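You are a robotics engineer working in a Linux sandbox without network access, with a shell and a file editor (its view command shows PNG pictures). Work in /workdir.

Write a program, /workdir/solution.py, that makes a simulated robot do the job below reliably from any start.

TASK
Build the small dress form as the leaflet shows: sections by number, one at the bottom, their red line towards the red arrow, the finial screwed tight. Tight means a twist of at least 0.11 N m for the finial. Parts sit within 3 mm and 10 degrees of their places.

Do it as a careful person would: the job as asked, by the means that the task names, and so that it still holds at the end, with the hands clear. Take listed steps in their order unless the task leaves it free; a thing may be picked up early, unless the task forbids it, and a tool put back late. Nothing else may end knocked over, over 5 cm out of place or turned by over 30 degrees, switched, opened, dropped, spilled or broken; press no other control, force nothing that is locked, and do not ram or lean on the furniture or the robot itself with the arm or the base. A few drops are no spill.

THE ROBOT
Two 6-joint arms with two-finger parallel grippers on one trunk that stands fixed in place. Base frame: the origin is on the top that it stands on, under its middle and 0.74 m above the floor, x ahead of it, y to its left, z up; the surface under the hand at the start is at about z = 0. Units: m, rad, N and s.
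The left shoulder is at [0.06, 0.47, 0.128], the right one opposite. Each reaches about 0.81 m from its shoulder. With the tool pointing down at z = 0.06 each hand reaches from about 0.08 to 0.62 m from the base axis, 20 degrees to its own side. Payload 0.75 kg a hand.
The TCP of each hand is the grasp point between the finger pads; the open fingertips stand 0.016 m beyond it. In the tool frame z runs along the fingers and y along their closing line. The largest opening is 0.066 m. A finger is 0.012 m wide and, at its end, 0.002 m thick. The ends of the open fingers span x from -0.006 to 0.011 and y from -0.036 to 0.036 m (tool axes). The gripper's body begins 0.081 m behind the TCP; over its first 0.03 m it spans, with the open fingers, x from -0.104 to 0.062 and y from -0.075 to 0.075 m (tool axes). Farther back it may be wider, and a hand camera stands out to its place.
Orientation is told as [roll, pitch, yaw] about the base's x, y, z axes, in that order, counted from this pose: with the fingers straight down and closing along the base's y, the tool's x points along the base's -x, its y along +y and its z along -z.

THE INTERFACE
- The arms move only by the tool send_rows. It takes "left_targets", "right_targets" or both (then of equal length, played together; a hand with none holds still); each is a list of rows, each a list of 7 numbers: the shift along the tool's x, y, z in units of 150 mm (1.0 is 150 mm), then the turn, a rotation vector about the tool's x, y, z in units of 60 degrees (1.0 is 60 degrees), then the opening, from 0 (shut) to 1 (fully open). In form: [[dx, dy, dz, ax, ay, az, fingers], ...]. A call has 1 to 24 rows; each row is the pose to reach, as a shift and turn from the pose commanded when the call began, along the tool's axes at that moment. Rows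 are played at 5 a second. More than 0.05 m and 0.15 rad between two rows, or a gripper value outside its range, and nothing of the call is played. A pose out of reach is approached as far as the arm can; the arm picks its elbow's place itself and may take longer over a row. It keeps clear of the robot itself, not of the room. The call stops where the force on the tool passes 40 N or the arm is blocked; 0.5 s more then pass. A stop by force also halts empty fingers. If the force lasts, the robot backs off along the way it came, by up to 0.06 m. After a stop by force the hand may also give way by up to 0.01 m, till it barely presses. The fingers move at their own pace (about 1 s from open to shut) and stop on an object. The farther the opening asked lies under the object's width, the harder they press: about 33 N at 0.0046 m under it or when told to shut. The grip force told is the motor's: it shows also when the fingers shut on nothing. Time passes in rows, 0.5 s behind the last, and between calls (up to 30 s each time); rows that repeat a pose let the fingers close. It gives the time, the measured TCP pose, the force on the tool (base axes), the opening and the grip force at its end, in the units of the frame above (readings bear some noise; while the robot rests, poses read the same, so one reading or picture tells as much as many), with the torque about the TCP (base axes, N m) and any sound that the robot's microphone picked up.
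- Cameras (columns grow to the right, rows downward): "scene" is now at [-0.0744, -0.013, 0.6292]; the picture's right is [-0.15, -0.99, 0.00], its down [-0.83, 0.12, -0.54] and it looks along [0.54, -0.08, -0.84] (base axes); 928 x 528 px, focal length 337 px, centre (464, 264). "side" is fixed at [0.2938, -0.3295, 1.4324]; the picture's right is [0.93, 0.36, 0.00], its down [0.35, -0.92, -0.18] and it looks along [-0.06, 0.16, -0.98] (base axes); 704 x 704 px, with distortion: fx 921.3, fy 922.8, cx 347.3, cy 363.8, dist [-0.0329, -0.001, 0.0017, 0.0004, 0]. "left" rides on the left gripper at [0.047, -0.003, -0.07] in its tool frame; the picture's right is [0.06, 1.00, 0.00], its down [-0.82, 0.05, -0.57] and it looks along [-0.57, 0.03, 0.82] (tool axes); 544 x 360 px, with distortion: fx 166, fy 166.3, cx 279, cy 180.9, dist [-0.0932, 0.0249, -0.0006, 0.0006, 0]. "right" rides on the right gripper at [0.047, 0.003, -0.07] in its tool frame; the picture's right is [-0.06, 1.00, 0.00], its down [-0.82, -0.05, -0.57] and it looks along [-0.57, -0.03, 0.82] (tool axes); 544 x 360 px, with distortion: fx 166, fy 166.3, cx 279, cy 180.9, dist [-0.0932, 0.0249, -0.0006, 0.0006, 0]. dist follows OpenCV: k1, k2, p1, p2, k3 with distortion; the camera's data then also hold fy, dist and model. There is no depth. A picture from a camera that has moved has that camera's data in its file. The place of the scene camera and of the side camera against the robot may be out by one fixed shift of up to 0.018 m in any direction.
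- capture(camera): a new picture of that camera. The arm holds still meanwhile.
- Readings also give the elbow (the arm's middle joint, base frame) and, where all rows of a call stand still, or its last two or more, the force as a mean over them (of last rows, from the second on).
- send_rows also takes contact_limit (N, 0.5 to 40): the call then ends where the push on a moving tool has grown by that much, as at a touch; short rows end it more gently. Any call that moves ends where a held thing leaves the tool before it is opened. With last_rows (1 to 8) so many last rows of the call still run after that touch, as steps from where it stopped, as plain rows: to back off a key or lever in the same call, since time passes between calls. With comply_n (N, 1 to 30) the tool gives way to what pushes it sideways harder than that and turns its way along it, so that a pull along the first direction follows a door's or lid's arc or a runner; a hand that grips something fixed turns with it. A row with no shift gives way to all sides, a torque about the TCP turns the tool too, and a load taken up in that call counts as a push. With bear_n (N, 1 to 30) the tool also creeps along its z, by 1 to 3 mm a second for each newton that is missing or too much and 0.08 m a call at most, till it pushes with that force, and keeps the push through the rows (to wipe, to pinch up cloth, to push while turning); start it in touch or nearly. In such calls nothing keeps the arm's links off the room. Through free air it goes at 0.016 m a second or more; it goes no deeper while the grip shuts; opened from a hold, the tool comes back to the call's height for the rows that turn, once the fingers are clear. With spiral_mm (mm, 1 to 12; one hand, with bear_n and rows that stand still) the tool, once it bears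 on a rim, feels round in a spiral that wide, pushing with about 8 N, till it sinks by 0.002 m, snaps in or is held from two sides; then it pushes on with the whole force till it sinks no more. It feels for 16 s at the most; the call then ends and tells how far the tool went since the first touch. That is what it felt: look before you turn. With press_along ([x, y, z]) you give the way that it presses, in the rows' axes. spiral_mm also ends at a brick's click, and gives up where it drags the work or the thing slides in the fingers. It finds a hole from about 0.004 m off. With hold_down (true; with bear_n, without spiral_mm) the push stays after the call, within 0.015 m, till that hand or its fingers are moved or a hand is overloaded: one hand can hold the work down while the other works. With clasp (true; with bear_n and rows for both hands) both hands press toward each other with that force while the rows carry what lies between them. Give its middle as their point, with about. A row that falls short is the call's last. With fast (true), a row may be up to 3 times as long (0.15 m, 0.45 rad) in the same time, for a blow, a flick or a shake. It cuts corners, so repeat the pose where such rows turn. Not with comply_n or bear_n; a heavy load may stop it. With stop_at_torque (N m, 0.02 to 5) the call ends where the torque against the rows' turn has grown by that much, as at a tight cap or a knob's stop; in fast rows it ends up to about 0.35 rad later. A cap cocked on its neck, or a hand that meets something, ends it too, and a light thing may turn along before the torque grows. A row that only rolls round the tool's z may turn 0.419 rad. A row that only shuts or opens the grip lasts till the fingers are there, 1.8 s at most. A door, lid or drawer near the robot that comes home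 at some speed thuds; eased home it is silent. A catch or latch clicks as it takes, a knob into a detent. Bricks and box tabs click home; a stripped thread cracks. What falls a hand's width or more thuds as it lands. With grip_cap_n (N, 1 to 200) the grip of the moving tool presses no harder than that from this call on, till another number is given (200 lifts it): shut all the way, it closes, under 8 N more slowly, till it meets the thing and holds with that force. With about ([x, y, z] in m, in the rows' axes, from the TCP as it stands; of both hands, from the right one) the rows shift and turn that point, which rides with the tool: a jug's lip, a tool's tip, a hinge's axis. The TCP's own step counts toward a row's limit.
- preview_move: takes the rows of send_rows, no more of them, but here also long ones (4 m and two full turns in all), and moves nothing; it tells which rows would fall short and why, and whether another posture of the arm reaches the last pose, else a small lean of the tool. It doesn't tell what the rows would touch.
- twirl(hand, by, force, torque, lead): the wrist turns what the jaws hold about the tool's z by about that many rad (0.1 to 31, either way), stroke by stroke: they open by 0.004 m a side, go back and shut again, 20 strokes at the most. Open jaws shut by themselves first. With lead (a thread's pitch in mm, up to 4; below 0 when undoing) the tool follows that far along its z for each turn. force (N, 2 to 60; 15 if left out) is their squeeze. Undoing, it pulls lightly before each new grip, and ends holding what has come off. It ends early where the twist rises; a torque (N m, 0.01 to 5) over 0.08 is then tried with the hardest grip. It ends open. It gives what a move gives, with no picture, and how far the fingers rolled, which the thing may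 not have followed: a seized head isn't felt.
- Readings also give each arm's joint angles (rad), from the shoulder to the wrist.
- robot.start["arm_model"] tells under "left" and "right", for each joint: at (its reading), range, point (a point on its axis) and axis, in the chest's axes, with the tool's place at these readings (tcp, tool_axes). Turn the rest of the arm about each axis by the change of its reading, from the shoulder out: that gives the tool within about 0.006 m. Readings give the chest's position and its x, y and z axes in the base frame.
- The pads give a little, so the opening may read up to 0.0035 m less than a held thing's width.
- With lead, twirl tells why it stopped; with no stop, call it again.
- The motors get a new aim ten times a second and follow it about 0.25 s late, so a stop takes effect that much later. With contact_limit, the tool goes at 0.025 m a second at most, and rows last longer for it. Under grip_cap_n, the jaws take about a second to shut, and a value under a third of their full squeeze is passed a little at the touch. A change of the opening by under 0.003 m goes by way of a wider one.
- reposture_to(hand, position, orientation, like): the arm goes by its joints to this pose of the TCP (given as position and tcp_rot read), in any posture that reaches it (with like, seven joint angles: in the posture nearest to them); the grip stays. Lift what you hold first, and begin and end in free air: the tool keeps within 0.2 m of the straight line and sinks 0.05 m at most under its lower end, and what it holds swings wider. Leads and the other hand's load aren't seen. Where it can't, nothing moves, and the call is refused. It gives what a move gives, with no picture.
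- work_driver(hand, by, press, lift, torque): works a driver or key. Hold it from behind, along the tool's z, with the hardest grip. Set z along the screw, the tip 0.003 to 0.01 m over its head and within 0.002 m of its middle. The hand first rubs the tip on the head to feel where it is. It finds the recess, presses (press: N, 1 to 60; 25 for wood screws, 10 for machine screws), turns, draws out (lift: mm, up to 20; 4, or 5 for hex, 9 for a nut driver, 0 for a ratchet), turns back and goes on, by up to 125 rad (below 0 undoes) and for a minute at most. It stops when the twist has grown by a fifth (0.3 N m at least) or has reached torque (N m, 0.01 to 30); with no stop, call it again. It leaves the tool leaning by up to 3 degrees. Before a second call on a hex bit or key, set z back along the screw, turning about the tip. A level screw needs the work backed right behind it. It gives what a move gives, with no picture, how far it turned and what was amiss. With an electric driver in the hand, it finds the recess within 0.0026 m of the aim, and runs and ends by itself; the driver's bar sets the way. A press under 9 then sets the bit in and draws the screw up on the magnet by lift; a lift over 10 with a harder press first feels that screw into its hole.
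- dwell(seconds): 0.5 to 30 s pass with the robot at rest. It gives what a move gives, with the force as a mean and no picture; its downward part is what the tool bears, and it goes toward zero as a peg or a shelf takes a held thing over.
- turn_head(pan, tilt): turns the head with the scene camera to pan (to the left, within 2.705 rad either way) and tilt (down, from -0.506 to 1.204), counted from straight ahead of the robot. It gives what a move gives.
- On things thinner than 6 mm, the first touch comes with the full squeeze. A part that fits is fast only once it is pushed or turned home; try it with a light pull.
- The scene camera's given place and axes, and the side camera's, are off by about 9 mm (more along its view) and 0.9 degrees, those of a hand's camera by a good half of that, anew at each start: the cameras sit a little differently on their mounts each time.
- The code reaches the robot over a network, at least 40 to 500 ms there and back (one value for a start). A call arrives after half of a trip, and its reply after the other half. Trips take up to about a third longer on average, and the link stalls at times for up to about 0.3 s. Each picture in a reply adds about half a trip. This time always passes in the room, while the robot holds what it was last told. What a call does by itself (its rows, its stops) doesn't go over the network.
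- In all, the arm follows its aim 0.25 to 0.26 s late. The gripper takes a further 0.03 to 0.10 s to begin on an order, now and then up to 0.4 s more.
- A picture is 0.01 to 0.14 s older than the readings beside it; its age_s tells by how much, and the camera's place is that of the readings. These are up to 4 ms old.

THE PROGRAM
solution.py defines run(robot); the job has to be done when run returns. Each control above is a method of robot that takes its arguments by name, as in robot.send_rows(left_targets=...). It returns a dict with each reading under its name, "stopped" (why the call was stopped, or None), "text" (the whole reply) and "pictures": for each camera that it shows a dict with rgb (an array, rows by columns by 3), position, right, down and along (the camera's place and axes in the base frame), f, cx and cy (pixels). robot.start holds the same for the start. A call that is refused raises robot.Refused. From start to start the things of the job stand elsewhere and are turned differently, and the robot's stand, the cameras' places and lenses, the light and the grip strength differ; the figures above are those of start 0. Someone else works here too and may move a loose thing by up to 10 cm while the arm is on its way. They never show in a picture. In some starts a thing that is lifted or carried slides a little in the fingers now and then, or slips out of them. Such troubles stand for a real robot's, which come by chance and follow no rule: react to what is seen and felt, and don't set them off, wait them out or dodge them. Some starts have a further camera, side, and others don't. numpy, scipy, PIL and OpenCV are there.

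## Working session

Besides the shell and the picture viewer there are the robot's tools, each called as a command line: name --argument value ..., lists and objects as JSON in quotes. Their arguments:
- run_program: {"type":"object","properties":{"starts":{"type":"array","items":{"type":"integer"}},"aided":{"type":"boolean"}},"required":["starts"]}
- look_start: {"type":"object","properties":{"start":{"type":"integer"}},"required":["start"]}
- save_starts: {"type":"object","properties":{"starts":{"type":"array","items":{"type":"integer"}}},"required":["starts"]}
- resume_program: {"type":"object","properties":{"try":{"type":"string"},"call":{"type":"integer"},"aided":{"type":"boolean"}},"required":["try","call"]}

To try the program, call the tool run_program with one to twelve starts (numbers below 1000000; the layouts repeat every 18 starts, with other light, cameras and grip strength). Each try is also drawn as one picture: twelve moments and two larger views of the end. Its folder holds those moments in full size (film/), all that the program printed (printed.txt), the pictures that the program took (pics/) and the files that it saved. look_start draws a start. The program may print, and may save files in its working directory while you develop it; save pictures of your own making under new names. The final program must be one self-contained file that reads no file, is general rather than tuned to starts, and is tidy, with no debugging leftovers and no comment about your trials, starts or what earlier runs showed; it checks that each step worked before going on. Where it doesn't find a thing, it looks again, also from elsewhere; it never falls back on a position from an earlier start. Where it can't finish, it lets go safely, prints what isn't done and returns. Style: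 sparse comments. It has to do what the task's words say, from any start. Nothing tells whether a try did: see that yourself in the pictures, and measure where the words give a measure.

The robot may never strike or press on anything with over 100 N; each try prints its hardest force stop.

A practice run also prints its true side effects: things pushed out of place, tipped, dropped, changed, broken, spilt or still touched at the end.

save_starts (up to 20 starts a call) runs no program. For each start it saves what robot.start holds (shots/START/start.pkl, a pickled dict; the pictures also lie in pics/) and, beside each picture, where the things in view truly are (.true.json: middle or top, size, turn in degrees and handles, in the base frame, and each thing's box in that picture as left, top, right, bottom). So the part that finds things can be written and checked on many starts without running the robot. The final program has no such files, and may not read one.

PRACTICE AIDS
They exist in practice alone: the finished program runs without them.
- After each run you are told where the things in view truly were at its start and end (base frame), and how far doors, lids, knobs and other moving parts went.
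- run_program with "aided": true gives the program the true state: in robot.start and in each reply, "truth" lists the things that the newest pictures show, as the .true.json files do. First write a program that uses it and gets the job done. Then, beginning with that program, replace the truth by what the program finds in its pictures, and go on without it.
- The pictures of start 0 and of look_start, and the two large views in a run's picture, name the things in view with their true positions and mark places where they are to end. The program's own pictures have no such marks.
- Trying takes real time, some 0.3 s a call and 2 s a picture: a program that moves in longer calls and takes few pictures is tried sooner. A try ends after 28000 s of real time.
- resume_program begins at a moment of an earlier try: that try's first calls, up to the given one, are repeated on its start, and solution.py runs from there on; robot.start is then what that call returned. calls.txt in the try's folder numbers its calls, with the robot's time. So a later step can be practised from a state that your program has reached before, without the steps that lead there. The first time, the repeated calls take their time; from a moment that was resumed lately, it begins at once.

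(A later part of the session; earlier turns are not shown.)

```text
                                                                                                                                                                                                                                                          
                                                                                                                                                                                                                                                          
                                                                                                                                                                                                                                                          
                                                                                                                                                                                                                                                          
                                                                                                                                                                                                                                                          
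.

start 2: the program ran to its end; ended at 1027 s after 456 calls; force stops 0; side effects: none; picture: runs/021_start2/film.png
truly, at the start (base frame, m): wooden spacer middle [0.455, -0.17, 0.029], turned -73.0 degrees; thigh section middle [0.325, -0.284, 0.02], turned 101.0 degrees; hip section middle [0.292, 0.159, 0.02], turned -56.0 degrees; belly section middle [0.344, -0.133, 0.02], turned -60.0 degrees; waist section middle [0.323, 0.303, 0.02], turned -1.0 degrees; rib section middle [0.225, -0.3, 0.02], turned 14.0 degrees; bust section middle [0.166, 0.272, 0.016], turned -179.0 degrees; shoulder section middle [0.201, -0.134, 0.02], turned 168.0 degrees; neck piece middle [0.258, 0.273, 0.018], turned -90.0 degrees; square pole middle [0.402, 0.16, 0.133], turned -90.0 degrees; finial middle [0.503, -0.324, 0.013], turned 88.0 degrees; form foot middle [0.282, 0.0, 0.026], turned -90.0 degrees; dress form kit board middle [0.332, 0.0, 0.022], turned -90.0 degrees; dress form leaflet middle [0.6, 0.028, 0.133], turned -86.0 degrees
truly, at the end (base frame, m): wooden spacer middle [0.282, 0.001, 0.063], turned 91.0 degrees; thigh section middle [0.284, 0.0, 0.094], turned -93.0 degrees; hip section middle [0.284, 0.0, 0.116], turned -93.0 degrees; belly section middle [0.282, 0.0, 0.138], turned -93.0 degrees; waist section middle [0.28, 0.0, 0.16], turned -93.0 degrees; rib section middle [0.277, 0.001, 0.181], turned -92.0 degrees; bust section middle [0.277, 0.001, 0.203], turned -94.0 degrees; shoulder section middle [0.281, 0.001, 0.225], turned -92.0 degrees; neck piece middle [0.281, 0.0, 0.245], turned -63.0 degrees; square pole middle [0.282, 0.0, 0.143], turned -92.0 degrees; finial middle [0.282, 0.0, 0.272], turned -58.0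 degrees
2 -0.0 y-3 t0/0> se<-0.3 -0.2 -0.0 y-3 t0/0> se<-0.7 -0.2 0.0 y-3 t0/0> se<-0.5 0.8 -1.0 y-2 t0/0> se<-1.0 0.8 -1.0 y-4 t0/0> se<-0.6 0.8 -1.0 y-2 t0/0> ne<-1.1 -0.2 -1.0 t0/0> fi<-0.1 -0.2 1.0 t0/0> (true [-50.0 0.0 26.0] yaw -90 tilt 0)
                                                                                                                                                                                                                                                          
                                                                                                                                                                                                                                                          
                                                                                                                                                                                                                                                          
                                                                                                                                                                                                                                                          
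                                                                                                                                                                                                                                                          
                                                                                                                                                                                                                                                          
                                                                                                                                                                                                                                                          
                                                                                                                                                                                                                                                          
                                                                                                                                                                                                                                                          
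.

start 3: the program ran to its end; ended at 1106 s after 504 calls; force stops 0; side effects: none; picture: runs/021_start3/film.png
truly, at the start (base frame, m): wooden spacer middle [0.345, -0.291, 0.029], turned -141.0 degrees; thigh section middle [0.381, -0.203, 0.02], turned 120.0 degrees; hip section middle [0.307, 0.157, 0.02], turned -131.0 degrees; belly section middle [0.437, -0.092, 0.02], turned 69.0 degrees; waist section middle [0.483, 0.303, 0.018], turned -175.0 degrees; rib section middle [0.238, -0.262, 0.02], turned -164.0 degrees; bust section middle [0.242, 0.327, 0.02], turned 26.0 degrees; shoulder section middle [0.255, -0.163, 0.02], turned -38.0 degrees; neck piece middle [0.167, 0.031, 0.009], turned 3.0 degrees; square pole middle [0.402, 0.16, 0.133], turned -90.0 degrees; finial middle [0.412, -0.455, 0.014], turned 0.0 degrees; form foot middle [0.282, 0.0, 0.026], turned -90.0 degrees; dress form kit board middle [0.332, 0.0, 0.022], turned -90.0 degrees; dress form leaflet middle [0.606, -0.071, 0.133], turned -91.0 degrees
truly, at the end (base frame, m): wooden spacer middle [0.282, 0.0, 0.063], turned 172.0 degrees; thigh section middle [0.284, 0.0, 0.094], turned -92.0 degrees; hip section middle [0.284, 0.0, 0.116], turned -92.0 degrees; belly section middle [0.282, 0.0, 0.138], turned -93.0 degrees; waist section middle [0.28, 0.0, 0.16], turned -93.0 degrees; rib section middle [0.277, 0.0, 0.181], turned -92.0 degrees; bust section middle [0.277, 0.0, 0.203], turned -93.0 degrees; shoulder section middle [0.281, 0.0, 0.225], turned -92.0 degrees; neck piece middle [0.281, 0.0, 0.245], turned -59.0 degrees; square pole middle [0.282, 0.0, 0.143], turned -93.0 degrees; finial middle [0.282, 0.0, 0.272], turned -56.0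 degrees
 -0.0 y-2 t0/0> se<0.0 -0.1 -0.0 y-3 t0/0> se<-0.4 -0.1 0.0 y-3 t0/0> se<-0.2 -0.1 -1.0 y-2 t0/0> se<-0.7 -0.1 -1.0 y-3 t0/0> se<-0.3 -0.1 -1.0 y-2 t0/0> ne<-0.8 -0.1 -1.0 t0/0> fi<0.2 -0.1 1.0 t0/0> (true [-50.0 0.0 26.0] yaw -90 tilt 0)
                                                                                                                                                                                                                                                          
                                                                                                                                                                                                                                                          
                                                                                                                                                                                                                                                          
                                                                                                                                                                                                                                                          
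                                                                                                                                                                                                                                                          
                                                                                                                                                                                                                                                          
                                                                                                                                                                                                                                                          
                                                                                                                                                                                                                                                          
                                                                                                                                                                                                                                                          
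.

start 4: the program ran to its end; ended at 896 s after 415 calls; force stops 0; side effects: none; picture: runs/021_start4/film.png
truly, at the start (base frame, m): wooden spacer middle [0.25, -0.413, 0.029], turned -22.0 degrees; thigh section middle [0.391, -0.229, 0.02], turned -99.0 degrees; hip section middle [0.242, 0.184, 0.02], turned 10.0 degrees; belly section middle [0.403, -0.038, 0.02], turned -68.0 degrees; waist section middle [0.386, 0.248, 0.02], turned -96.0 degrees; rib section middle [0.254, -0.277, 0.02], turned 22.0 degrees; bust section middle [0.347, 0.39, 0.02], turned 21.0 degrees; shoulder section middle [0.22, -0.163, 0.02], turned 154.0 degrees; neck piece middle [0.43, 0.387, 0.018], turned -21.0 degrees; square pole middle [0.402, 0.16, 0.133], turned -90.0 degrees; finial middle [0.493, -0.321, 0.014], turned 90.0 degrees; form foot middle [0.282, 0.0, 0.026], turned -90.0 degrees; dress form kit board middle [0.332, 0.0, 0.022], turned -90.0 degrees; dress form leaflet middle [0.607, -0.019, 0.133], turned -94.0 degrees
truly, at the end (base frame, m): wooden spacer middle [0.282, 0.0, 0.063], turned -49.0 degrees; thigh section middle [0.284, 0.0, 0.094], turned -91.0 degrees; hip section middle [0.284, 0.0, 0.116], turned -91.0 degrees; belly section middle [0.282, 0.0, 0.138], turned -92.0 degrees; waist section middle [0.28, 0.0, 0.16], turned -92.0 degrees; rib section middle [0.277, 0.0, 0.181], turned -90.0 degrees; bust section middle [0.277, 0.0, 0.203], turned -93.0 degrees; shoulder section middle [0.281, 0.0, 0.225], turned -91.0 degrees; neck piece middle [0.281, 0.0, 0.245], turned -38.0 degrees; square pole middle [0.282, 0.0, 0.143], turned -93.0 degrees; finial middle [0.282, 0.0, 0.272], turned 109.0 degrees
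 -0.0 y-1 t0/0> se<-0.0 -0.2 -0.0 y-2 t0/0> se<-0.5 -0.2 0.0 y-2 t0/0> se<-0.3 -0.2 -1.0 y0 t0/0> se<-0.8 -0.2 -1.0 y-3 t0/0> se<-0.4 -0.2 -1.0 y-1 t0/0> ne<-0.9 -0.2 -1.0 t0/0> fi<0.1 -0.2 1.0 t0/0> (true [-50.0 0.0 26.0] yaw -90 tilt 0)
                                                                                                                                                                                                                                                          
                                                                                                                                                                                                                                                          
                                                                                                                                                                                                                                                          
                                                                                                                                                                                                                                                          
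                                                                                                                                                                                                                                                          
                                                                                                                                                                                                                                                          
                                                                                                                                                                                                                                                          
                                                                                                                                                                                                                                                          
                                                                                                                                                                                                                                                          
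.

start 5: the program ran to its end; ended at 264 s after 108 calls; force stops 0; side effects: none; picture: runs/021_start5/film.png
truly, at the start (base frame, m): wooden spacer middle [0.051, -0.248, 0.02], turned -120.0 degrees; thigh section middle [0.483, -0.318, 0.018], turned -175.0 degrees; hip section middle [0.283, 0.199, 0.02], turned -153.0 degrees; belly section middle [0.426, -0.191, 0.02], turned 73.0 degrees; waist section middle [0.397, 0.264, 0.02], turned -35.0 degrees; rib section middle [0.319, -0.305, 0.02], turned -130.0 degrees; bust section middle [0.25, 0.342, 0.02], turned 55.0 degrees; shoulder section middle [0.262, -0.155, 0.02], turned -80.0 degrees; neck piece middle [0.446, 0.333, 0.018], turned 32.0 degrees; square pole middle [0.402, 0.16, 0.133], turned -90.0 degrees; finial middle [0.415, -0.415, 0.025], turned 149.0 degrees; form foot middle [0.282, 0.0, 0.026], turned -90.0 degrees; dress form kit board middle [0.332, 0.0, 0.022], turned -90.0 degrees; dress form leaflet middle [0.614, 0.038, 0.133], turned -89.0 degrees
truly, at the end (base frame, m): wooden spacer middle [-0.034, -0.282, 0.02], turned -120.0 degrees; thigh section middle [0.483, -0.318, 0.018], turned -175.0 degrees; hip section middle [0.283, 0.199, 0.02], turned -153.0 degrees; belly section middle [0.426, -0.191, 0.02], turned 73.0 degrees; waist section middle [0.397, 0.264, 0.02], turned -35.0 degrees; rib section middle [0.319, -0.305, 0.02], turned -130.0 degrees; bust section middle [0.25, 0.342, 0.02], turned 55.0 degrees; shoulder section middle [0.262, -0.155, 0.02], turned -80.0 degrees; neck piece middle [0.446, 0.333, 0.018], turned 32.0 degrees; square pole middle [0.282, 0.0, 0.143], turned -90.0 degrees; finial middle [0.415, -0.415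, 0.025], turned 149.0 degrees
 y163 t0/0> se<116.3 263.9 -140.0 y55 t0/0> se<41.5 -305.1 -162.0 y-40 t0/0> se<-28.0 341.9 -184.0 y145 t0/0> se<-19.6 -155.1 -206.0 y10 t0/0> ne<163.9 332.9 -228.0 t0/0> fi<132.9 -415.1 -246.0 t0/0> (true [-50.0 0.0 26.0] yaw -90 tilt 0)
                                                                                                                                                                                                                                                          
                                                                                                                                                                                                                                                          
                                                                                                                                                                                                                                                          
                                                                                                                                                                                                                                                          
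                                                                                                                                                                                                                                                          
                                                                                                                                                                                                                                                          
                                                                                                                                                                                                                                                          
                                                                                                                                                                                                                                                          
                                                                                                                                                                                                                                                          
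.

start 9: the program ran to its end; ended at 1034 s after 458 calls; force stops 0; side effects: none; picture: runs/021_start9/film.png
truly, at the start (base frame, m): wooden spacer middle [0.169, -0.123, 0.02], turned 146.0 degrees; thigh section middle [0.327, -0.295, 0.02], turned 19.0 degrees; hip section middle [0.204, 0.172, 0.02], turned 21.0 degrees; belly section middle [0.39, -0.184, 0.02], turned 115.0 degrees; waist section middle [0.42, 0.26, 0.02], turned -118.0 degrees; rib section middle [0.176, -0.359, 0.017], turned 79.0 degrees; bust section middle [0.187, 0.32, 0.019], turned 7.0 degrees; shoulder section middle [0.195, -0.222, 0.02], turned -14.0 degrees; neck piece middle [0.456, 0.182, 0.018], turned 160.0 degrees; square pole middle [0.402, 0.16, 0.133], turned -90.0 degrees; finial middle [0.344, -0.397, 0.025], turned -15.0 degrees; form foot middle [0.282, 0.0, 0.026], turned -90.0 degrees; dress form kit board middle [0.332, 0.0, 0.022], turned -90.0 degrees; dress form leaflet middle [0.594, 0.053, 0.133], turned -90.0 degrees
truly, at the end (base frame, m): wooden spacer middle [0.281, 0.001, 0.063], turned 56.0 degrees; thigh section middle [0.282, 0.001, 0.094], turned -92.0 degrees; hip section middle [0.282, 0.001, 0.116], turned -92.0 degrees; belly section middle [0.281, 0.001, 0.138], turned -92.0 degrees; waist section middle [0.279, 0.001, 0.16], turned -93.0 degrees; rib section middle [0.276, 0.002, 0.181], turned -93.0 degrees; bust section middle [0.276, 0.002, 0.203], turned -95.0 degrees; shoulder section middle [0.28, 0.001, 0.225], turned -92.0 degrees; neck piece middle [0.281, 0.001, 0.245], turned 50.0 degrees; square pole middle [0.28, 0.001, 0.143], turned -92.0 degrees; finial middle [0.281, 0.001, 0.272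], turned 151.0 degrees
 -1.1 -0.0 y-2 t0/0> se<1.0 -1.1 -0.0 y-2 t0/0> se<0.5 -1.1 0.0 y-3 t0/0> se<0.7 -0.1 -1.0 y-3 t0/0> se<0.2 -0.1 -1.0 y-5 t0/0> se<0.6 -1.1 -1.0 y-2 t0/0> ne<1.1 -1.1 -1.0 t0/0> fi<1.1 -1.1 1.0 t0/0> (true [-50.0 0.0 26.0] yaw -90 tilt 0)
                                                                                                                                                                                                                                                          
                                                                                                                                                                                                                                                          
                                                                                                                                                                                                                                                          
                                                                                                                                                                                                                                                          
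                                                                                                                                                                                                                                                          
                                                                                                                                                                                                                                                          
                                                                                                                                                                                                                                                          
                                                                                                                                                                                                                                                          
                                                                                                                                                                                                                                                          
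.

start 11: the program ran to its end; ended at 997 s after 429 calls; force stops 0; side effects: none; picture: runs/021_start11/film.png
truly, at the start (base frame, m): wooden spacer middle [0.548, -0.35, 0.02], turned 58.0 degrees; thigh section middle [0.406, -0.226, 0.02], turned -76.0 degrees; hip section middle [0.161, 0.134, 0.016], turned 127.0 degrees; belly section middle [0.421, -0.083, 0.02], turned 170.0 degrees; waist section middle [0.345, 0.371, 0.02], turned -96.0 degrees; rib section middle [0.196, -0.271, 0.02], turned 4.0 degrees; bust section middle [0.233, 0.349, 0.02], turned 167.0 degrees; shoulder section middle [0.198, -0.123, 0.02], turned 155.0 degrees; neck piece middle [0.464, 0.325, 0.018], turned 115.0 degrees; square pole middle [0.402, 0.16, 0.133], turned -90.0 degrees; finial middle [0.344, -0.37, 0.025], turned -18.0 degrees; form foot middle [0.282, 0.0, 0.026], turned -90.0 degrees; dress form kit board middle [0.332, 0.0, 0.022], turned -90.0 degrees; dress form leaflet middle [0.618, 0.029, 0.133], turned -86.0 degrees
truly, at the end (base frame, m): wooden spacer middle [0.282, 0.001, 0.063], turned 25.0 degrees; thigh section middle [0.284, 0.0, 0.094], turned -93.0 degrees; hip section middle [0.284, 0.0, 0.116], turned -94.0 degrees; belly section middle [0.282, 0.0, 0.138], turned -93.0 degrees; waist section middle [0.28, 0.0, 0.16], turned -93.0 degrees; rib section middle [0.277, 0.0, 0.181], turned -93.0 degrees; bust section middle [0.277, 0.0, 0.203], turned -93.0 degrees; shoulder section middle [0.281, 0.0, 0.225], turned -93.0 degrees; neck piece middle [0.281, 0.0, 0.245], turned 97.0 degrees; square pole middle [0.282, 0.0, 0.143], turned -92.0 degrees; finial middle [0.281, 0.0, 0.272], turned 145.0 degrees
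0.0 y-4 t0/0> se<-0.1 -0.1 -0.0 y-3 t0/0> se<-0.5 -0.1 0.0 y-3 t0/0> se<-0.3 -0.1 -1.0 y-3 t0/0> se<-0.8 -0.1 -1.0 y-3 t0/0> se<-0.4 -0.1 -1.0 y-3 t0/0> ne<-0.9 -0.1 -1.0 t0/0> fi<-0.9 -0.1 1.0 t0/0> (true [-50.0 0.0 26.0] yaw -90 tilt 0)
                                                                                                                                                                                                                                                          
                                                                                                                                                                                                                                                          
                                                                                                                                                                                                                                                          
                                                                                                                                                                                                                                                          
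                                                                                                                                                                                                                                                          
                                                                                                                                                                                                                                                          
                                                                                                                                                                                                                                                          
                                                                                                                                                                                                                                                          
                                                                                                                                                                                                                                                          
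.

start 13: the program ran to its end; ended at 1041 s after 466 calls; force stops 0; side effects: none; picture: runs/021_start13/film.png
truly, at the start (base frame, m): wooden spacer middle [0.469, -0.13, 0.029], turned 74.0 degrees; thigh section middle [0.338, -0.255, 0.02], turned 73.0 degrees; hip section middle [0.248, 0.194, 0.02], turned -147.0 degrees; belly section middle [0.362, -0.15, 0.02], turned 74.0 degrees; waist section middle [0.46, 0.349, 0.02], turned -26.0 degrees; rib section middle [0.198, -0.36, 0.02], turned 127.0 degrees; bust section middle [0.307, 0.304, 0.02], turned -150.0 degrees; shoulder section middle [0.217, -0.18, 0.02], turned 51.0 degrees; neck piece middle [0.208, 0.365, 0.018], turned 171.0 degrees; square pole middle [0.402, 0.16, 0.133], turned -90.0 degrees; finial middle [0.466, -0.396, 0.025], turned -142.0 degrees; form foot middle [0.282, 0.0, 0.026], turned -90.0 degrees; dress form kit board middle [0.332, 0.0, 0.022], turned -90.0 degrees; dress form leaflet middle [0.615, 0.031, 0.133], turned -88.0 degrees
truly, at the end (base frame, m): wooden spacer middle [0.282, 0.0, 0.063], turned -140.0 degrees; thigh section middle [0.284, 0.0, 0.094], turned -94.0 degrees; hip section middle [0.284, 0.0, 0.116], turned -94.0 degrees; belly section middle [0.282, 0.0, 0.138], turned -94.0 degrees; waist section middle [0.28, 0.0, 0.16], turned -94.0 degrees; rib section middle [0.277, 0.0, 0.181], turned -92.0 degrees; bust section middle [0.277, 0.0, 0.203], turned -94.0 degrees; shoulder section middle [0.281, 0.0, 0.225], turned -93.0 degrees; neck piece middle [0.281, 0.0, 0.245], turned 17.0 degrees; square pole middle [0.282, 0.0, 0.143], turned -93.0 degrees; finial middle [0.282, 0.0, 0.272], turned -160.0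 degrees
.2 0.1 -0.0 y-4 t0/0> se<-0.1 0.1 -0.0 y-4 t0/0> se<-0.5 0.1 0.0 y-4 t0/0> se<-0.3 0.1 -1.0 y-2 t0/0> se<-0.8 0.1 -1.0 y-4 t0/0> se<-0.4 0.1 -1.0 y-3 t0/0> ne<-0.9 0.1 -1.0 t0/0> fi<0.1 0.1 1.0 t0/0> (true [-50.0 0.0 26.0] yaw -90 tilt 0)
                                                                                                                                                                                                                                                          
                                                                                                                                                                                                                                                          
                                                                                                                                                                                                                                                          
                                                                                                                                                                                                                                                          
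                                                                                                                                                                                                                                                          
                                                                                                                                                                                                                                                          
                                                                                                                                                                                                                                                          
                                                                                                                                                                                                                                                          
                                                                                                                                                                                                                                                          
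.

start 14: the program ran to its end; ended at 1495 s after 592 calls; force stops 0; side effects: none; picture: runs/021_start14/film.png
truly, at the start (base frame, m): wooden spacer middle [0.388, -0.337, 0.029], turned -166.0 degrees; thigh section middle [0.318, -0.227, 0.02], turned -97.0 degrees; hip section middle [0.131, 0.225, 0.018], turned 25.0 degrees; belly section middle [0.323, -0.093, 0.02], turned -28.0 degrees; waist section middle [0.375, 0.393, 0.02], turned 83.0 degrees; rib section middle [0.169, -0.31, 0.02], turned -38.0 degrees; bust section middle [0.185, 0.341, 0.02], turned 4.0 degrees; shoulder section middle [0.152, -0.131, 0.02], turned 123.0 degrees; neck piece middle [0.367, 0.469, 0.018], turned -167.0 degrees; square pole middle [0.352, 0.21, 0.133], turned -90.0 degrees; finial middle [0.301, -0.444, 0.016], turned -170.0 degrees; form foot middle [0.232, 0.05, 0.026], turned -90.0 degrees; dress form kit board middle [0.282, 0.05, 0.022], turned -90.0 degrees; dress form leaflet middle [0.558, 0.048, 0.133], turned -87.0 degrees
truly, at the end (base frame, m): wooden spacer middle [0.232, 0.05, 0.063], turned 157.0 degrees; thigh section middle [0.234, 0.049, 0.094], turned -94.0 degrees; hip section middle [0.234, 0.049, 0.116], turned -94.0 degrees; belly section middle [0.232, 0.049, 0.138], turned -94.0 degrees; waist section middle [0.23, 0.05, 0.16], turned -94.0 degrees; rib section middle [0.227, 0.05, 0.181], turned -94.0 degrees; bust section middle [0.228, 0.05, 0.203], turned -96.0 degrees; shoulder section middle [0.231, 0.05, 0.225], turned -94.0 degrees; neck piece middle [0.232, 0.049, 0.245], turned 24.0 degrees; square pole middle [0.232, 0.05, 0.143], turned -95.0 degrees; finial middle [0.232, 0.05, 0.272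], turned 6.0 degrees
-0.5 -0.0 y-2 t0/0> se<-0.2 -0.6 -0.0 y-2 t0/0> se<-0.7 0.3 0.0 y-2 t0/0> se<-0.5 0.2 -1.0 y-2 t0/0> se<0.0 0.2 -1.0 y-4 t0/0> se<-0.5 0.4 -1.0 y-2 t0/0> ne<-0.0 -0.6 -1.0 t0/0> fi<-0.0 0.4 1.0 t0/0> (true [-50.0 0.0 26.0] yaw -92 tilt 0)
                                                                                                                                                                                                                                                          
                                                                                                                                                                                                                                                          
                                                                                                                                                                                                                                                          
                                                                                                                                                                                                                                                          
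                                                                                                                                                                                                                                                          
                                                                                                                                                                                                                                                          
                                                                                                                                                                                                                                                          
                                                                                                                                                                                                                                                          
                                                                                                                                                                                                                                                          
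.

start 15: the program ran to its end; ended at 899 s after 433 calls; force stops 0; side effects: none; picture: runs/021_start15/film.png
truly, at the start (base frame, m): wooden spacer middle [0.25, -0.558, 0.02], turned 175.0 degrees; thigh section middle [0.477, -0.313, 0.019], turned 10.0 degrees; hip section middle [0.332, 0.143, 0.02], turned 178.0 degrees; belly section middle [0.442, -0.148, 0.02], turned -103.0 degrees; waist section middle [0.46, 0.225, 0.02], turned -43.0 degrees; rib section middle [0.292, -0.393, 0.02], turned 126.0 degrees; bust section middle [0.301, 0.277, 0.02], turned -163.0 degrees; shoulder section middle [0.266, -0.244, 0.02], turned -7.0 degrees; neck piece middle [0.154, 0.233, 0.009], turned 25.0 degrees; square pole middle [0.402, 0.11, 0.133], turned -90.0 degrees; finial middle [0.416, -0.44, 0.025], turned -94.0 degrees; form foot middle [0.282, -0.05, 0.026], turned -90.0 degrees; dress form kit board middle [0.332, -0.05, 0.022], turned -90.0 degrees; dress form leaflet middle [0.601, -0.045, 0.133], turned -92.0 degrees
truly, at the end (base frame, m): wooden spacer middle [0.243, -0.116, 0.034], turned 2.0 degrees; thigh section middle [0.242, -0.148, 0.037], turned 0.0 degrees; hip section middle [0.242, -0.171, 0.038], turned 0.0 degrees; belly section middle [0.241, -0.193, 0.038], turned 0.0 degrees; waist section middle [0.241, -0.215, 0.038], turned 0.0 degrees; rib section middle [0.242, -0.238, 0.036], turned 0.0 degrees; bust section middle [0.242, -0.262, 0.038], turned 0.0 degrees; shoulder section middle [0.24, -0.284, 0.043], turned 0.0 degrees; neck piece middle [0.245, -0.388, 0.022], turned 102.0 degrees; square pole middle [0.242, -0.206, 0.039], turned 0.0 degrees; finial middle [0.277, -0.04, 0.059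], turned -93.0 degrees
0 t0/87> se<-39.6 -165.1 -122.0 y90 t0/87> se<-35.4 -188.1 -146.0 y90 t0/85> se<-35.9 -212.1 -166.0 y90 t0/87> se<-41.5 -234.1 -183.0 y90 t0/87> ne<-37.0 -338.1 -224.0 t0/93> fi<-5.0 9.9 -212.0 t0/0> (true [-50.0 0.0 26.0] yaw -90 tilt 0)
                                                                                                                                                                                                                                                          
                                                                                                                                                                                                                                                          
                                                                                                                                                                                                                                                          
                                                                                                                                                                                                                                                          
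                                                                                                                                                                                                                                                          
                                                                                                                                                                                                                                                          
                                                                                                                                                                                                                                                          
                                                                                                                                                                                                                                                          
                                                                                                                                                                                                                                                          
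.
```

```bash
cd /workdir; g(){ grep -v "settle\|look \[\|^ *$" runs/021_start$1/printed.txt; }; g 15 | sed -n '/CHECKPOINT neck/,$p' | cut -c1-260 | head -70
```

```text
 298   619s v70 CHECKPOINT neck piece
 299   619s v70 plan neck piece [-177.3 283.7 8.9] yaw 3.1 tilt 0.1 left lean 42 pick None
 301   625s v71 inspect neck piece 0.58 0.51 <0.7 0.6 -0.0 t0/0> own <0.7 0.5 -0.1 t0/0>
 304   631s v71 gripped 24.8 [0.1 -0.3 -1.0] <-0.0 0.5 -0.0 t0/0>
 308   637s v73 in hand 0.38 [-0.2 1.5 0.1 | -0.0 -0.1 -0.0] err <-0.5 0.1 -0.2 t1/0> gap 24.8
 308   637s v73 tip 0.49 [10.7 0.5 223.8] err [-9.2 -1.4 -47.2]
 310   642s v73 probe [1.0 -0.5 -16.8 | 0.3 0.3 -0.1] [  8.1 -14.2   4. ] <-0.3 0.1 0.2 t0/1>
 311   644s v73 low [0.5 -1.4 1.5 | 0.4 0.3 -0.1] [  8.5 -12.6   4. ] <-0.4 0.7 -0.5 t0/1>
 313   648s v73 seated [-1.0 -0.8 0.2 | -0.3 -0.1 -0.1] [  6.3 -11.9   4.4] <0.0 0.4 0.2 t0/0>
 319   658s v75 PLACED neck piece 0.35 [7.3 1.6 -1.1 | 0.0 0.0 0.0] true <7.0 1.9 -1.0 t0/0> pole (true [-41.0 2.0 167.0] yaw -89 tilt 1)
 319   658s v75 CHECKPOINT finial
 320   658s v75 plan finial [84.1 -389.1 25.1] yaw -0.2 tilt 0.0 right lean 54 pick None
 323   666s v76 inspect finial 0.71 0.65 <0.0 1.0 0.3 t0/0> own <-0.0 1.4 0.7 t0/0>
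 326   672s v76 gripped 25.2 [0.2 0.0 0.8] <-0.0 1.0 0.3 t0/0>
 331   684s v78 in hand 0.56 [-0.1 3.7 -3.4 | 4.9 0.4 0.1] err <0.8 -1.2 0.2 t4/5> gap 25.2
 333   690s v78    >> send_rows {} heard: thud
 336   697s v78 probe [0.5 -0.3 -11.8 | -0.1 0.1 -0.1] [6.8 8.9 1.9] <0.8 2.4 -3.8 t0/40>
 337   699s v78    >> send_rows {} heard: thud
 342   706s v80 PLACED finial 0.12 [3.3 -0.8 1.2 | 0.0 0.0 0.0] true <85.0 -68.1 -254.0 t0/90> pole (true [-90.0 -156.0 39.0] yaw 0 tilt 87)
 342   706s v80 survey finial 0.74 <-0.2 -0.1 -0.6 t90/90>
 342   706s v80 strays 201 []
Trying again: the finial is not in its place.
 342   706s v80 TROUBLE (true [35.0 -68.0 23.0] yaw -152 tilt 90)
 346   714s v82 PLACED neck piece 0.21 [-0.8 0.4 -6.4 | 0.0 0.0 0.0] true <-37.0 -338.1 -224.0 t0/93> pole (true [-90.0 -156.0 39.0] yaw 0 tilt 87)
 346   714s v82 survey neck piece 0.61 <0.9 0.3 0.5 t90/93>
 346   714s v82 strays 196 []
The last part is no longer in its place.
 346   714s v82 CHECKPOINT finial
 347   714s v82 plan finial [34.8 -68.1 22.4] yaw 124.8 tilt 90.0 right lean 90 pick [30.0 -150.0 22.5] yaw -0.0 tilt 90.0
 349   723s v83 inspect finial 0.67 0.60 <0.1 -0.1 -0.6 t90/90> own <0.1 0.1 -0.2 t90/90>
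 352   729s v83 gripped 25.2 [0.2 0.4 -1.4] <0.7 -0.3 0.4 t90/90>
 356   741s v83 set down [2.5 0.0 1.6 | 0.2 -0.6 -0.0] <0.5 0.0 1.1 t90/88>
 359   744s v83 plan finial [30.0 -150.0 22.5] yaw -0.0 tilt 90.0 right lean 34 pick [30.0 -180.0 25.0] yaw -89.6 tilt 0.0
 361   749s v84 inspect finial 0.47 0.48 <-0.6 -0.5 0.8 t90/90> own <-0.6 -0.7 0.9 t90/90>
 364   755s v84 gripped 25.2 [-1.1 1.1 -1.2] <0.5 0.5 0.8 t90/90>
 367   765s v84 set down [0.0 1.0 0.1 | -0.0 0.0 -0.0] <0.0 -1.0 0.1 t0/1>
 370   768s v84 plan finial [30.0 -180.0 25.0] yaw -89.6 tilt 0.0 right lean 54 pick None
 372   774s v85 inspect finial 0.51 0.52 <1.1 -0.9 0.8 t0/0> own <1.5 -1.2 1.3 t0/0>
 375   780s v85 gripped 25.2 [0.4 1.4 0.6] <1.1 -0.8 0.8 t0/0>
 379   787s v87 in hand 0.56 [-0.4 1.1 -3.5 | 3.4 1.1 0.0] err <0.5 -0.8 -0.1 t3/2> gap 25.2
 379   787s v87 tip 0.40 [-5.3 8.5 223.8] err [74.7 320.6 208.8]
 385   803s v87 probe [0.1 -0.0 -10.4 | -0.0 -0.0 -0.1] [1.  0.8 3.5] <0.9 -1.4 0.6 t0/2>
 386   805s v87    >> send_rows {} heard: thud
 391   812s v89 PLACED finial 0.11 [-1.1 -1.0 1.8 | 0.0 0.0 0.0] true <-5.0 9.9 -218.0 t0/0> pole (true [-90.0 -156.0 39.0] yaw 0 tilt 87)
 391   812s v89 survey finial 0.45 <-27.3 -74.5 -36.5 t90/0>
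 391   812s v89 strays 196 ['finial']
Trying again: the finial is not in its place.
 391   812s v89 TROUBLE (true [-55.0 10.0 59.0] yaw -93 tilt 0)
 395   820s v91 PLACED neck piece 0.22 [-1.9 2.3 -4.8 | 0.0 0.0 0.0] true <-37.0 -338.1 -224.0 t0/93> pole (true [-90.0 -156.0 39.0] yaw 0 tilt 87)
 395   820s v91 survey neck piece 0.60 <0.8 0.4 0.5 t90/93>
 395   820s v91 survey finial 0.43 <-27.5 -74.8 -36.5 t90/0>
 395   820s v91 strays 195 ['finial']
The last part is no longer in its place.
 395   820s v91 CHECKPOINT finial
 399   831s v93 PLACED finial 0.11 [-0.3 -1.1 0.9 | 0.0 0.0 0.0] true <-5.0 9.9 -218.0 t0/0> pole (true [-90.0 -156.0 39.0] yaw 0 tilt 87)
 399   831s v93 survey finial 0.44 <-26.6 -74.2 -36.5 t90/0>
 399   831s v93 strays 195 ['finial']
 400   831s v94 survey finial 0.44 <-27.0 -74.1 -36.5 t90/0>
 400   831s v94 strays 194 ['finial']
 402   834s v95 survey finial 0.42 <-27.0 -76.4 -36.4 t90/0>
 402   834s v95 strays 195 ['finial']
 404   837s v96 survey finial 0.43 <-27.4 -83.7 -36.4 t90/0>
 404   837s v96 strays 192 ['finial']
 406   841s v97 survey finial 0.46 <-69.4 -134.8 -33.2 t0/0>
 408   845s v98 survey finial 0.32 <-122.6 239.5 -45.5 t90/0>
 410   848s v99 survey finial 0.33 <-142.0 62.9 -45.4 t90/0>
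 412   853s v100 survey finial 0.42 <-2.3 -124.0 -36.5 t90/0>
 414   858s v101 survey finial 0.41 <-57.5 -107.4 -36.3 t90/0>
 416   861s v102 survey finial 0.44 <-27.5 -74.8 -36.4 t90/0>
 416   861s v102 strays 221 ['finial']
```

View /workdir/runs/021_start15/film.png

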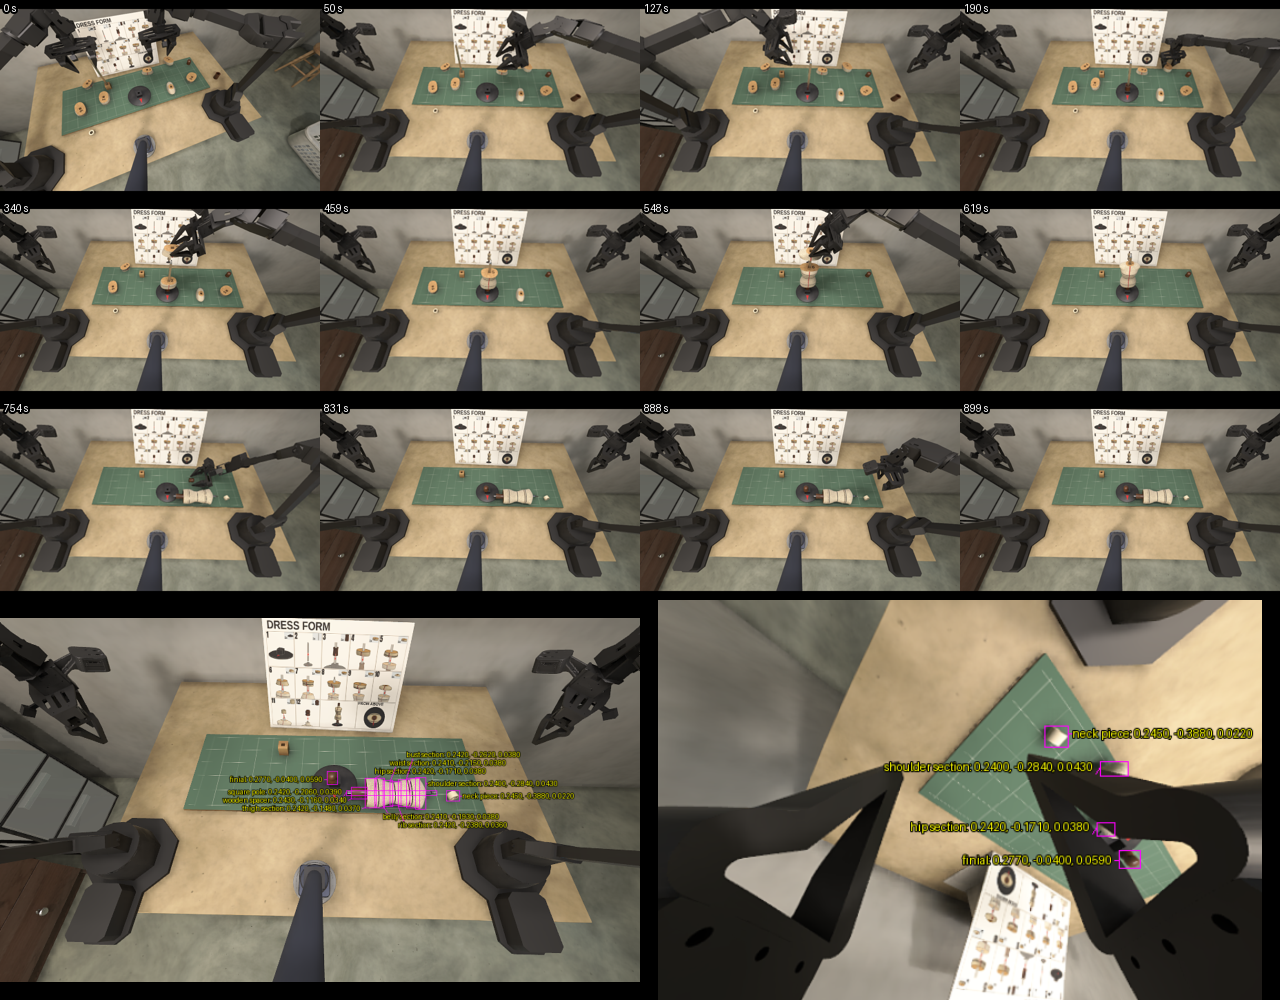

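```bash
cd /workdir && g(){ grep -v "settle\|look \[\|^ *$" runs/021_start$1/printed.txt; }; g 15 | sed -n '/CHECKPOINT pole/,/CHECKPOINT section 2/p' | cut -c1-230 | head -50; g 15 | grep "PLACED" | head -12 | cut -c1-200
```

```text
  32    84s v16 CHECKPOINT pole
  33    84s v16 plan pole [70.3 160.8 132.5] yaw 0.0 tilt 0.0 left lean 54 pick None
  38    95s v17 gripped 9.2 [1.9 -0.7 -1.9] <1.2 4.8 -0.5 t0/2>
  43   100s v19 in hand 0.57 [-0.6 -3.9 -3.1 | 1.8 -0.8 -0.0] err <1.5 -0.5 -1.7 t2/2> gap 9.2
  47   118s v19 left probe [0.1 0.2 -8.5 | 0.3 0.1 -0.0] at [-49.9 3.9 103.4] lag [-0.2 -2.4 8.9 | -0.5 -0.3 -0.3] F [ 0.8 -2.2  3.7] T [-0.08  0.08 -0.22] gap 9.2
  48   121s v19 left push [0.7 0.1 -26.2 | -0.0 0.1 0.1] at [-49.2 4.2 85.7] lag [0.5 -2.3 9.1 | -0.8 -0.2 -0.1] F [-0.7 -0.4  4.1] T [ 0.02  0.09 -0.24] gap 9.2
  54   131s v21 PLACED pole 0.56 [0.2 -0.3 -0.0 | 0.1 0.1 -0.0] true <-0.0 -0.1 -0.5 t0/0> pole (true [-50.0 0.0 143.0] yaw -90 tilt 0)
  54   131s v21 CHECKPOINT spacer
  55   131s v21 plan spacer [-81.3 -507.1 20.0] yaw 0.3 tilt 0.1 right lean 56 pick None
  57   136s v22 inspect spacer 0.67 0.60 <0.7 1.1 -0.0 t0/0> own <0.7 1.2 -0.1 t0/0>
  60   142s v22 gripped 28.8 [-0.5 0.1 0.0] <-0.1 1.1 0.0 t0/0>
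  65   151s v24 in hand 0.58 [0.5 -0.6 0.0 | 0.8 0.2 -0.0] err <0.3 -0.4 0.2 t1/2> gap 28.8
  65   151s v24 tip 0.58 [0.5 -0.7 224.0] err [0.5 -0.6 1.0]
  67   156s v24 probe [-0.2 0.5 -10.6 | 0.2 -0.1 0.1] [7.2 7.  3.5] <0.3 -0.2 0.4 t0/1>
  68   158s v24 probe [0.7 -0.2 -26.4 | 0.4 -0.4 -0.2] [0.3 0.4 4.1] <0.2 0.1 -0.4 t1/1>
  69   163s v24 low [1.3 1.9 9.7 | 0.5 -0.5 -0.4] [ 1.9 -1.8  3.9] <1.4 0.0 0.7 t1/1>
  72   170s v24 seated [0.0 1.2 0.7 | 0.5 0.2 -0.1] [0. 0. 8.] <1.1 0.3 0.7 t1/1>
  78   180s v26 PLACED spacer 0.55 [-0.4 0.1 1.5 | 0.0 0.0 0.0] true <-0.0 -0.1 -0.0 t0/0> pole (true [-50.0 0.0 143.0] yaw -90 tilt 0)
  78   180s v26 CHECKPOINT section 1
  79   180s v26 plan section 1 [145.8 -264.9 18.8] yaw 13.5 tilt 11.9 right lean 15 pick [30.0 -180.0 20.0] yaw -89.6 tilt 0.0
  81   184s v27 inspect section 1 0.57 0.62 <-0.1 -0.1 0.1 y1 t12/12> own <-0.1 -0.2 0.1 y1 t12/12>
  84   190s v27 gripped 53.6 [0.5 0.7 -0.2] <0.1 -0.9 0.1 y1 t12/12>
  87   199s v27 set down [0.2 1.2 -0.3 | 0.4 -0.1 0.0] <0.1 0.2 -0.3 y0 t0/1>
  90   202s v27 plan section 1 [30.0 -180.0 20.0] yaw -89.6 tilt 0.0 right lean 56 pick None
  93   213s v28 inspect section 1 0.56 0.56 <0.1 1.1 -0.5 y0 t0/0> own <0.0 1.0 -0.7 y-0 t0/0>
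  96   219s v28 gripped 54.0 [0.3 -1.5 -0.3] <-0.4 1.1 -0.5 y1 t0/0>
 100   225s v30 in hand 0.36 [2.7 -2.2 -1.5 | -0.1 0.8 -0.2] err <2.4 -1.0 -2.4 y0 t1/1> gap 54.0
 100   225s v30 tip 0.62 [0.9 -1.0 224.0] err [0.9 -0.9 1.0]
 102   231s v30 probe [-0.6 -0.6 -11.6 | -0.1 -0.1 -0.1] [1.  1.  4.1] <2.3 -0.4 -1.6 y0 t0/1>
 103   233s v30 probe [-0.7 -0.8 -27.5 | -0.2 -0.1 -0.1] [1.3 0.4 2.8] <3.1 -0.6 -1.5 y0 t0/1>
 104   237s v30 low [0.2 0.6 8.6 | 0.4 0.1 -0.2] [1.1 0.6 3.6] <3.1 -0.3 -2.4 y0 t0/1>
 106   241s v30 seated [0.5 -0.0 -2.2 | 0.2 0.0 -0.2] [1.1 0.7 4.4] <2.4 -0.9 -2.2 y0 t0/1>
 112   251s v32 PLACED section 1 0.58 [-1.6 0.9 0.1 | 0.0 0.0 0.4] true <-1.9 0.9 -0.0 y-0 t0/0> pole (true [-53.0 1.0 143.0] yaw -90 tilt 2)
 112   251s v32 CHECKPOINT section 2
  54   131s v21 PLACED pole 0.56 [0.2 -0.3 -0.0 | 0.1 0.1 -0.0] true <-0.0 -0.1 -0.5 t0/0> pole (true [-50.0 0.0 143.0] yaw -90 tilt 0)
  78   180s v26 PLACED spacer 0.55 [-0.4 0.1 1.5 | 0.0 0.0 0.0] true <-0.0 -0.1 -0.0 t0/0> pole (true [-50.0 0.0 143.0] yaw -90 tilt 0)
 112   251s v32 PLACED section 1 0.58 [-1.6 0.9 0.1 | 0.0 0.0 0.4] true <-1.9 0.9 -0.0 y-0 t0/0> pole (true [-53.0 1.0 143.0] yaw -90 tilt 2)
 147   323s v38 PLACED section 2 0.48 [-0.5 -0.5 -0.4 | 0.0 0.0 4.2] true <-0.9 -0.1 -0.0 y4 t0/0> pole (true [-52.0 0.0 143.0] yaw -90 tilt 1)
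 169   364s v43 PLACED section 3 0.51 [0.0 1.1 0.1 | 0.0 0.0 -0.5] true <-0.2 0.9 -0.0 y-1 t0/0> pole (true [-50.0 1.0 143.0] yaw -90 tilt 1)
 192   410s v48 PLACED section 4 0.46 [-1.1 -0.5 -0.5 | 0.0 0.0 -0.8] true <-1.6 -0.1 0.0 y-1 t0/0> pole (true [-51.0 0.0 143.0] yaw -91 tilt 1)
 217   459s v53 PLACED section 5 0.56 [-0.5 0.9 -0.2 | 0.0 0.0 0.5] true <-1.4 0.9 -0.0 y1 t0/0> pole (true [-51.0 1.0 143.0] yaw -89 tilt 0)
 243   510s v58 PLACED section 6 0.49 [-0.4 -0.0 -0.5 | 0.0 0.0 -0.8] true <-0.9 -0.1 -0.0 y-1 t0/0> pole (true [-51.0 0.0 143.0] yaw -90 tilt 0)
 272   570s v65 PLACED section 6 0.51 [9.2 2.2 -0.3 | 0.0 0.0 1.2] true <9.1 2.9 -0.0 y-0 t0/0> pole (true [-41.0 2.0 167.0] yaw -89 tilt 1)
 298   619s v70 PLACED section 7 0.38 [8.2 1.7 -0.9 | 0.0 0.0 -1.7] true <8.5 1.9 -1.0 y-0 t0/0> pole (true [-41.0 2.0 167.0] yaw -89 tilt 1)
 319   658s v75 PLACED neck piece 0.35 [7.3 1.6 -1.1 | 0.0 0.0 0.0] true <7.0 1.9 -1.0 t0/0> pole (true [-41.0 2.0 167.0] yaw -89 tilt 1)
 342   706s v80 PLACED finial 0.12 [3.3 -0.8 1.2 | 0.0 0.0 0.0] true <85.0 -68.1 -254.0 t0/90> pole (true [-90.0 -156.0 39.0] yaw 0 tilt 87)
```

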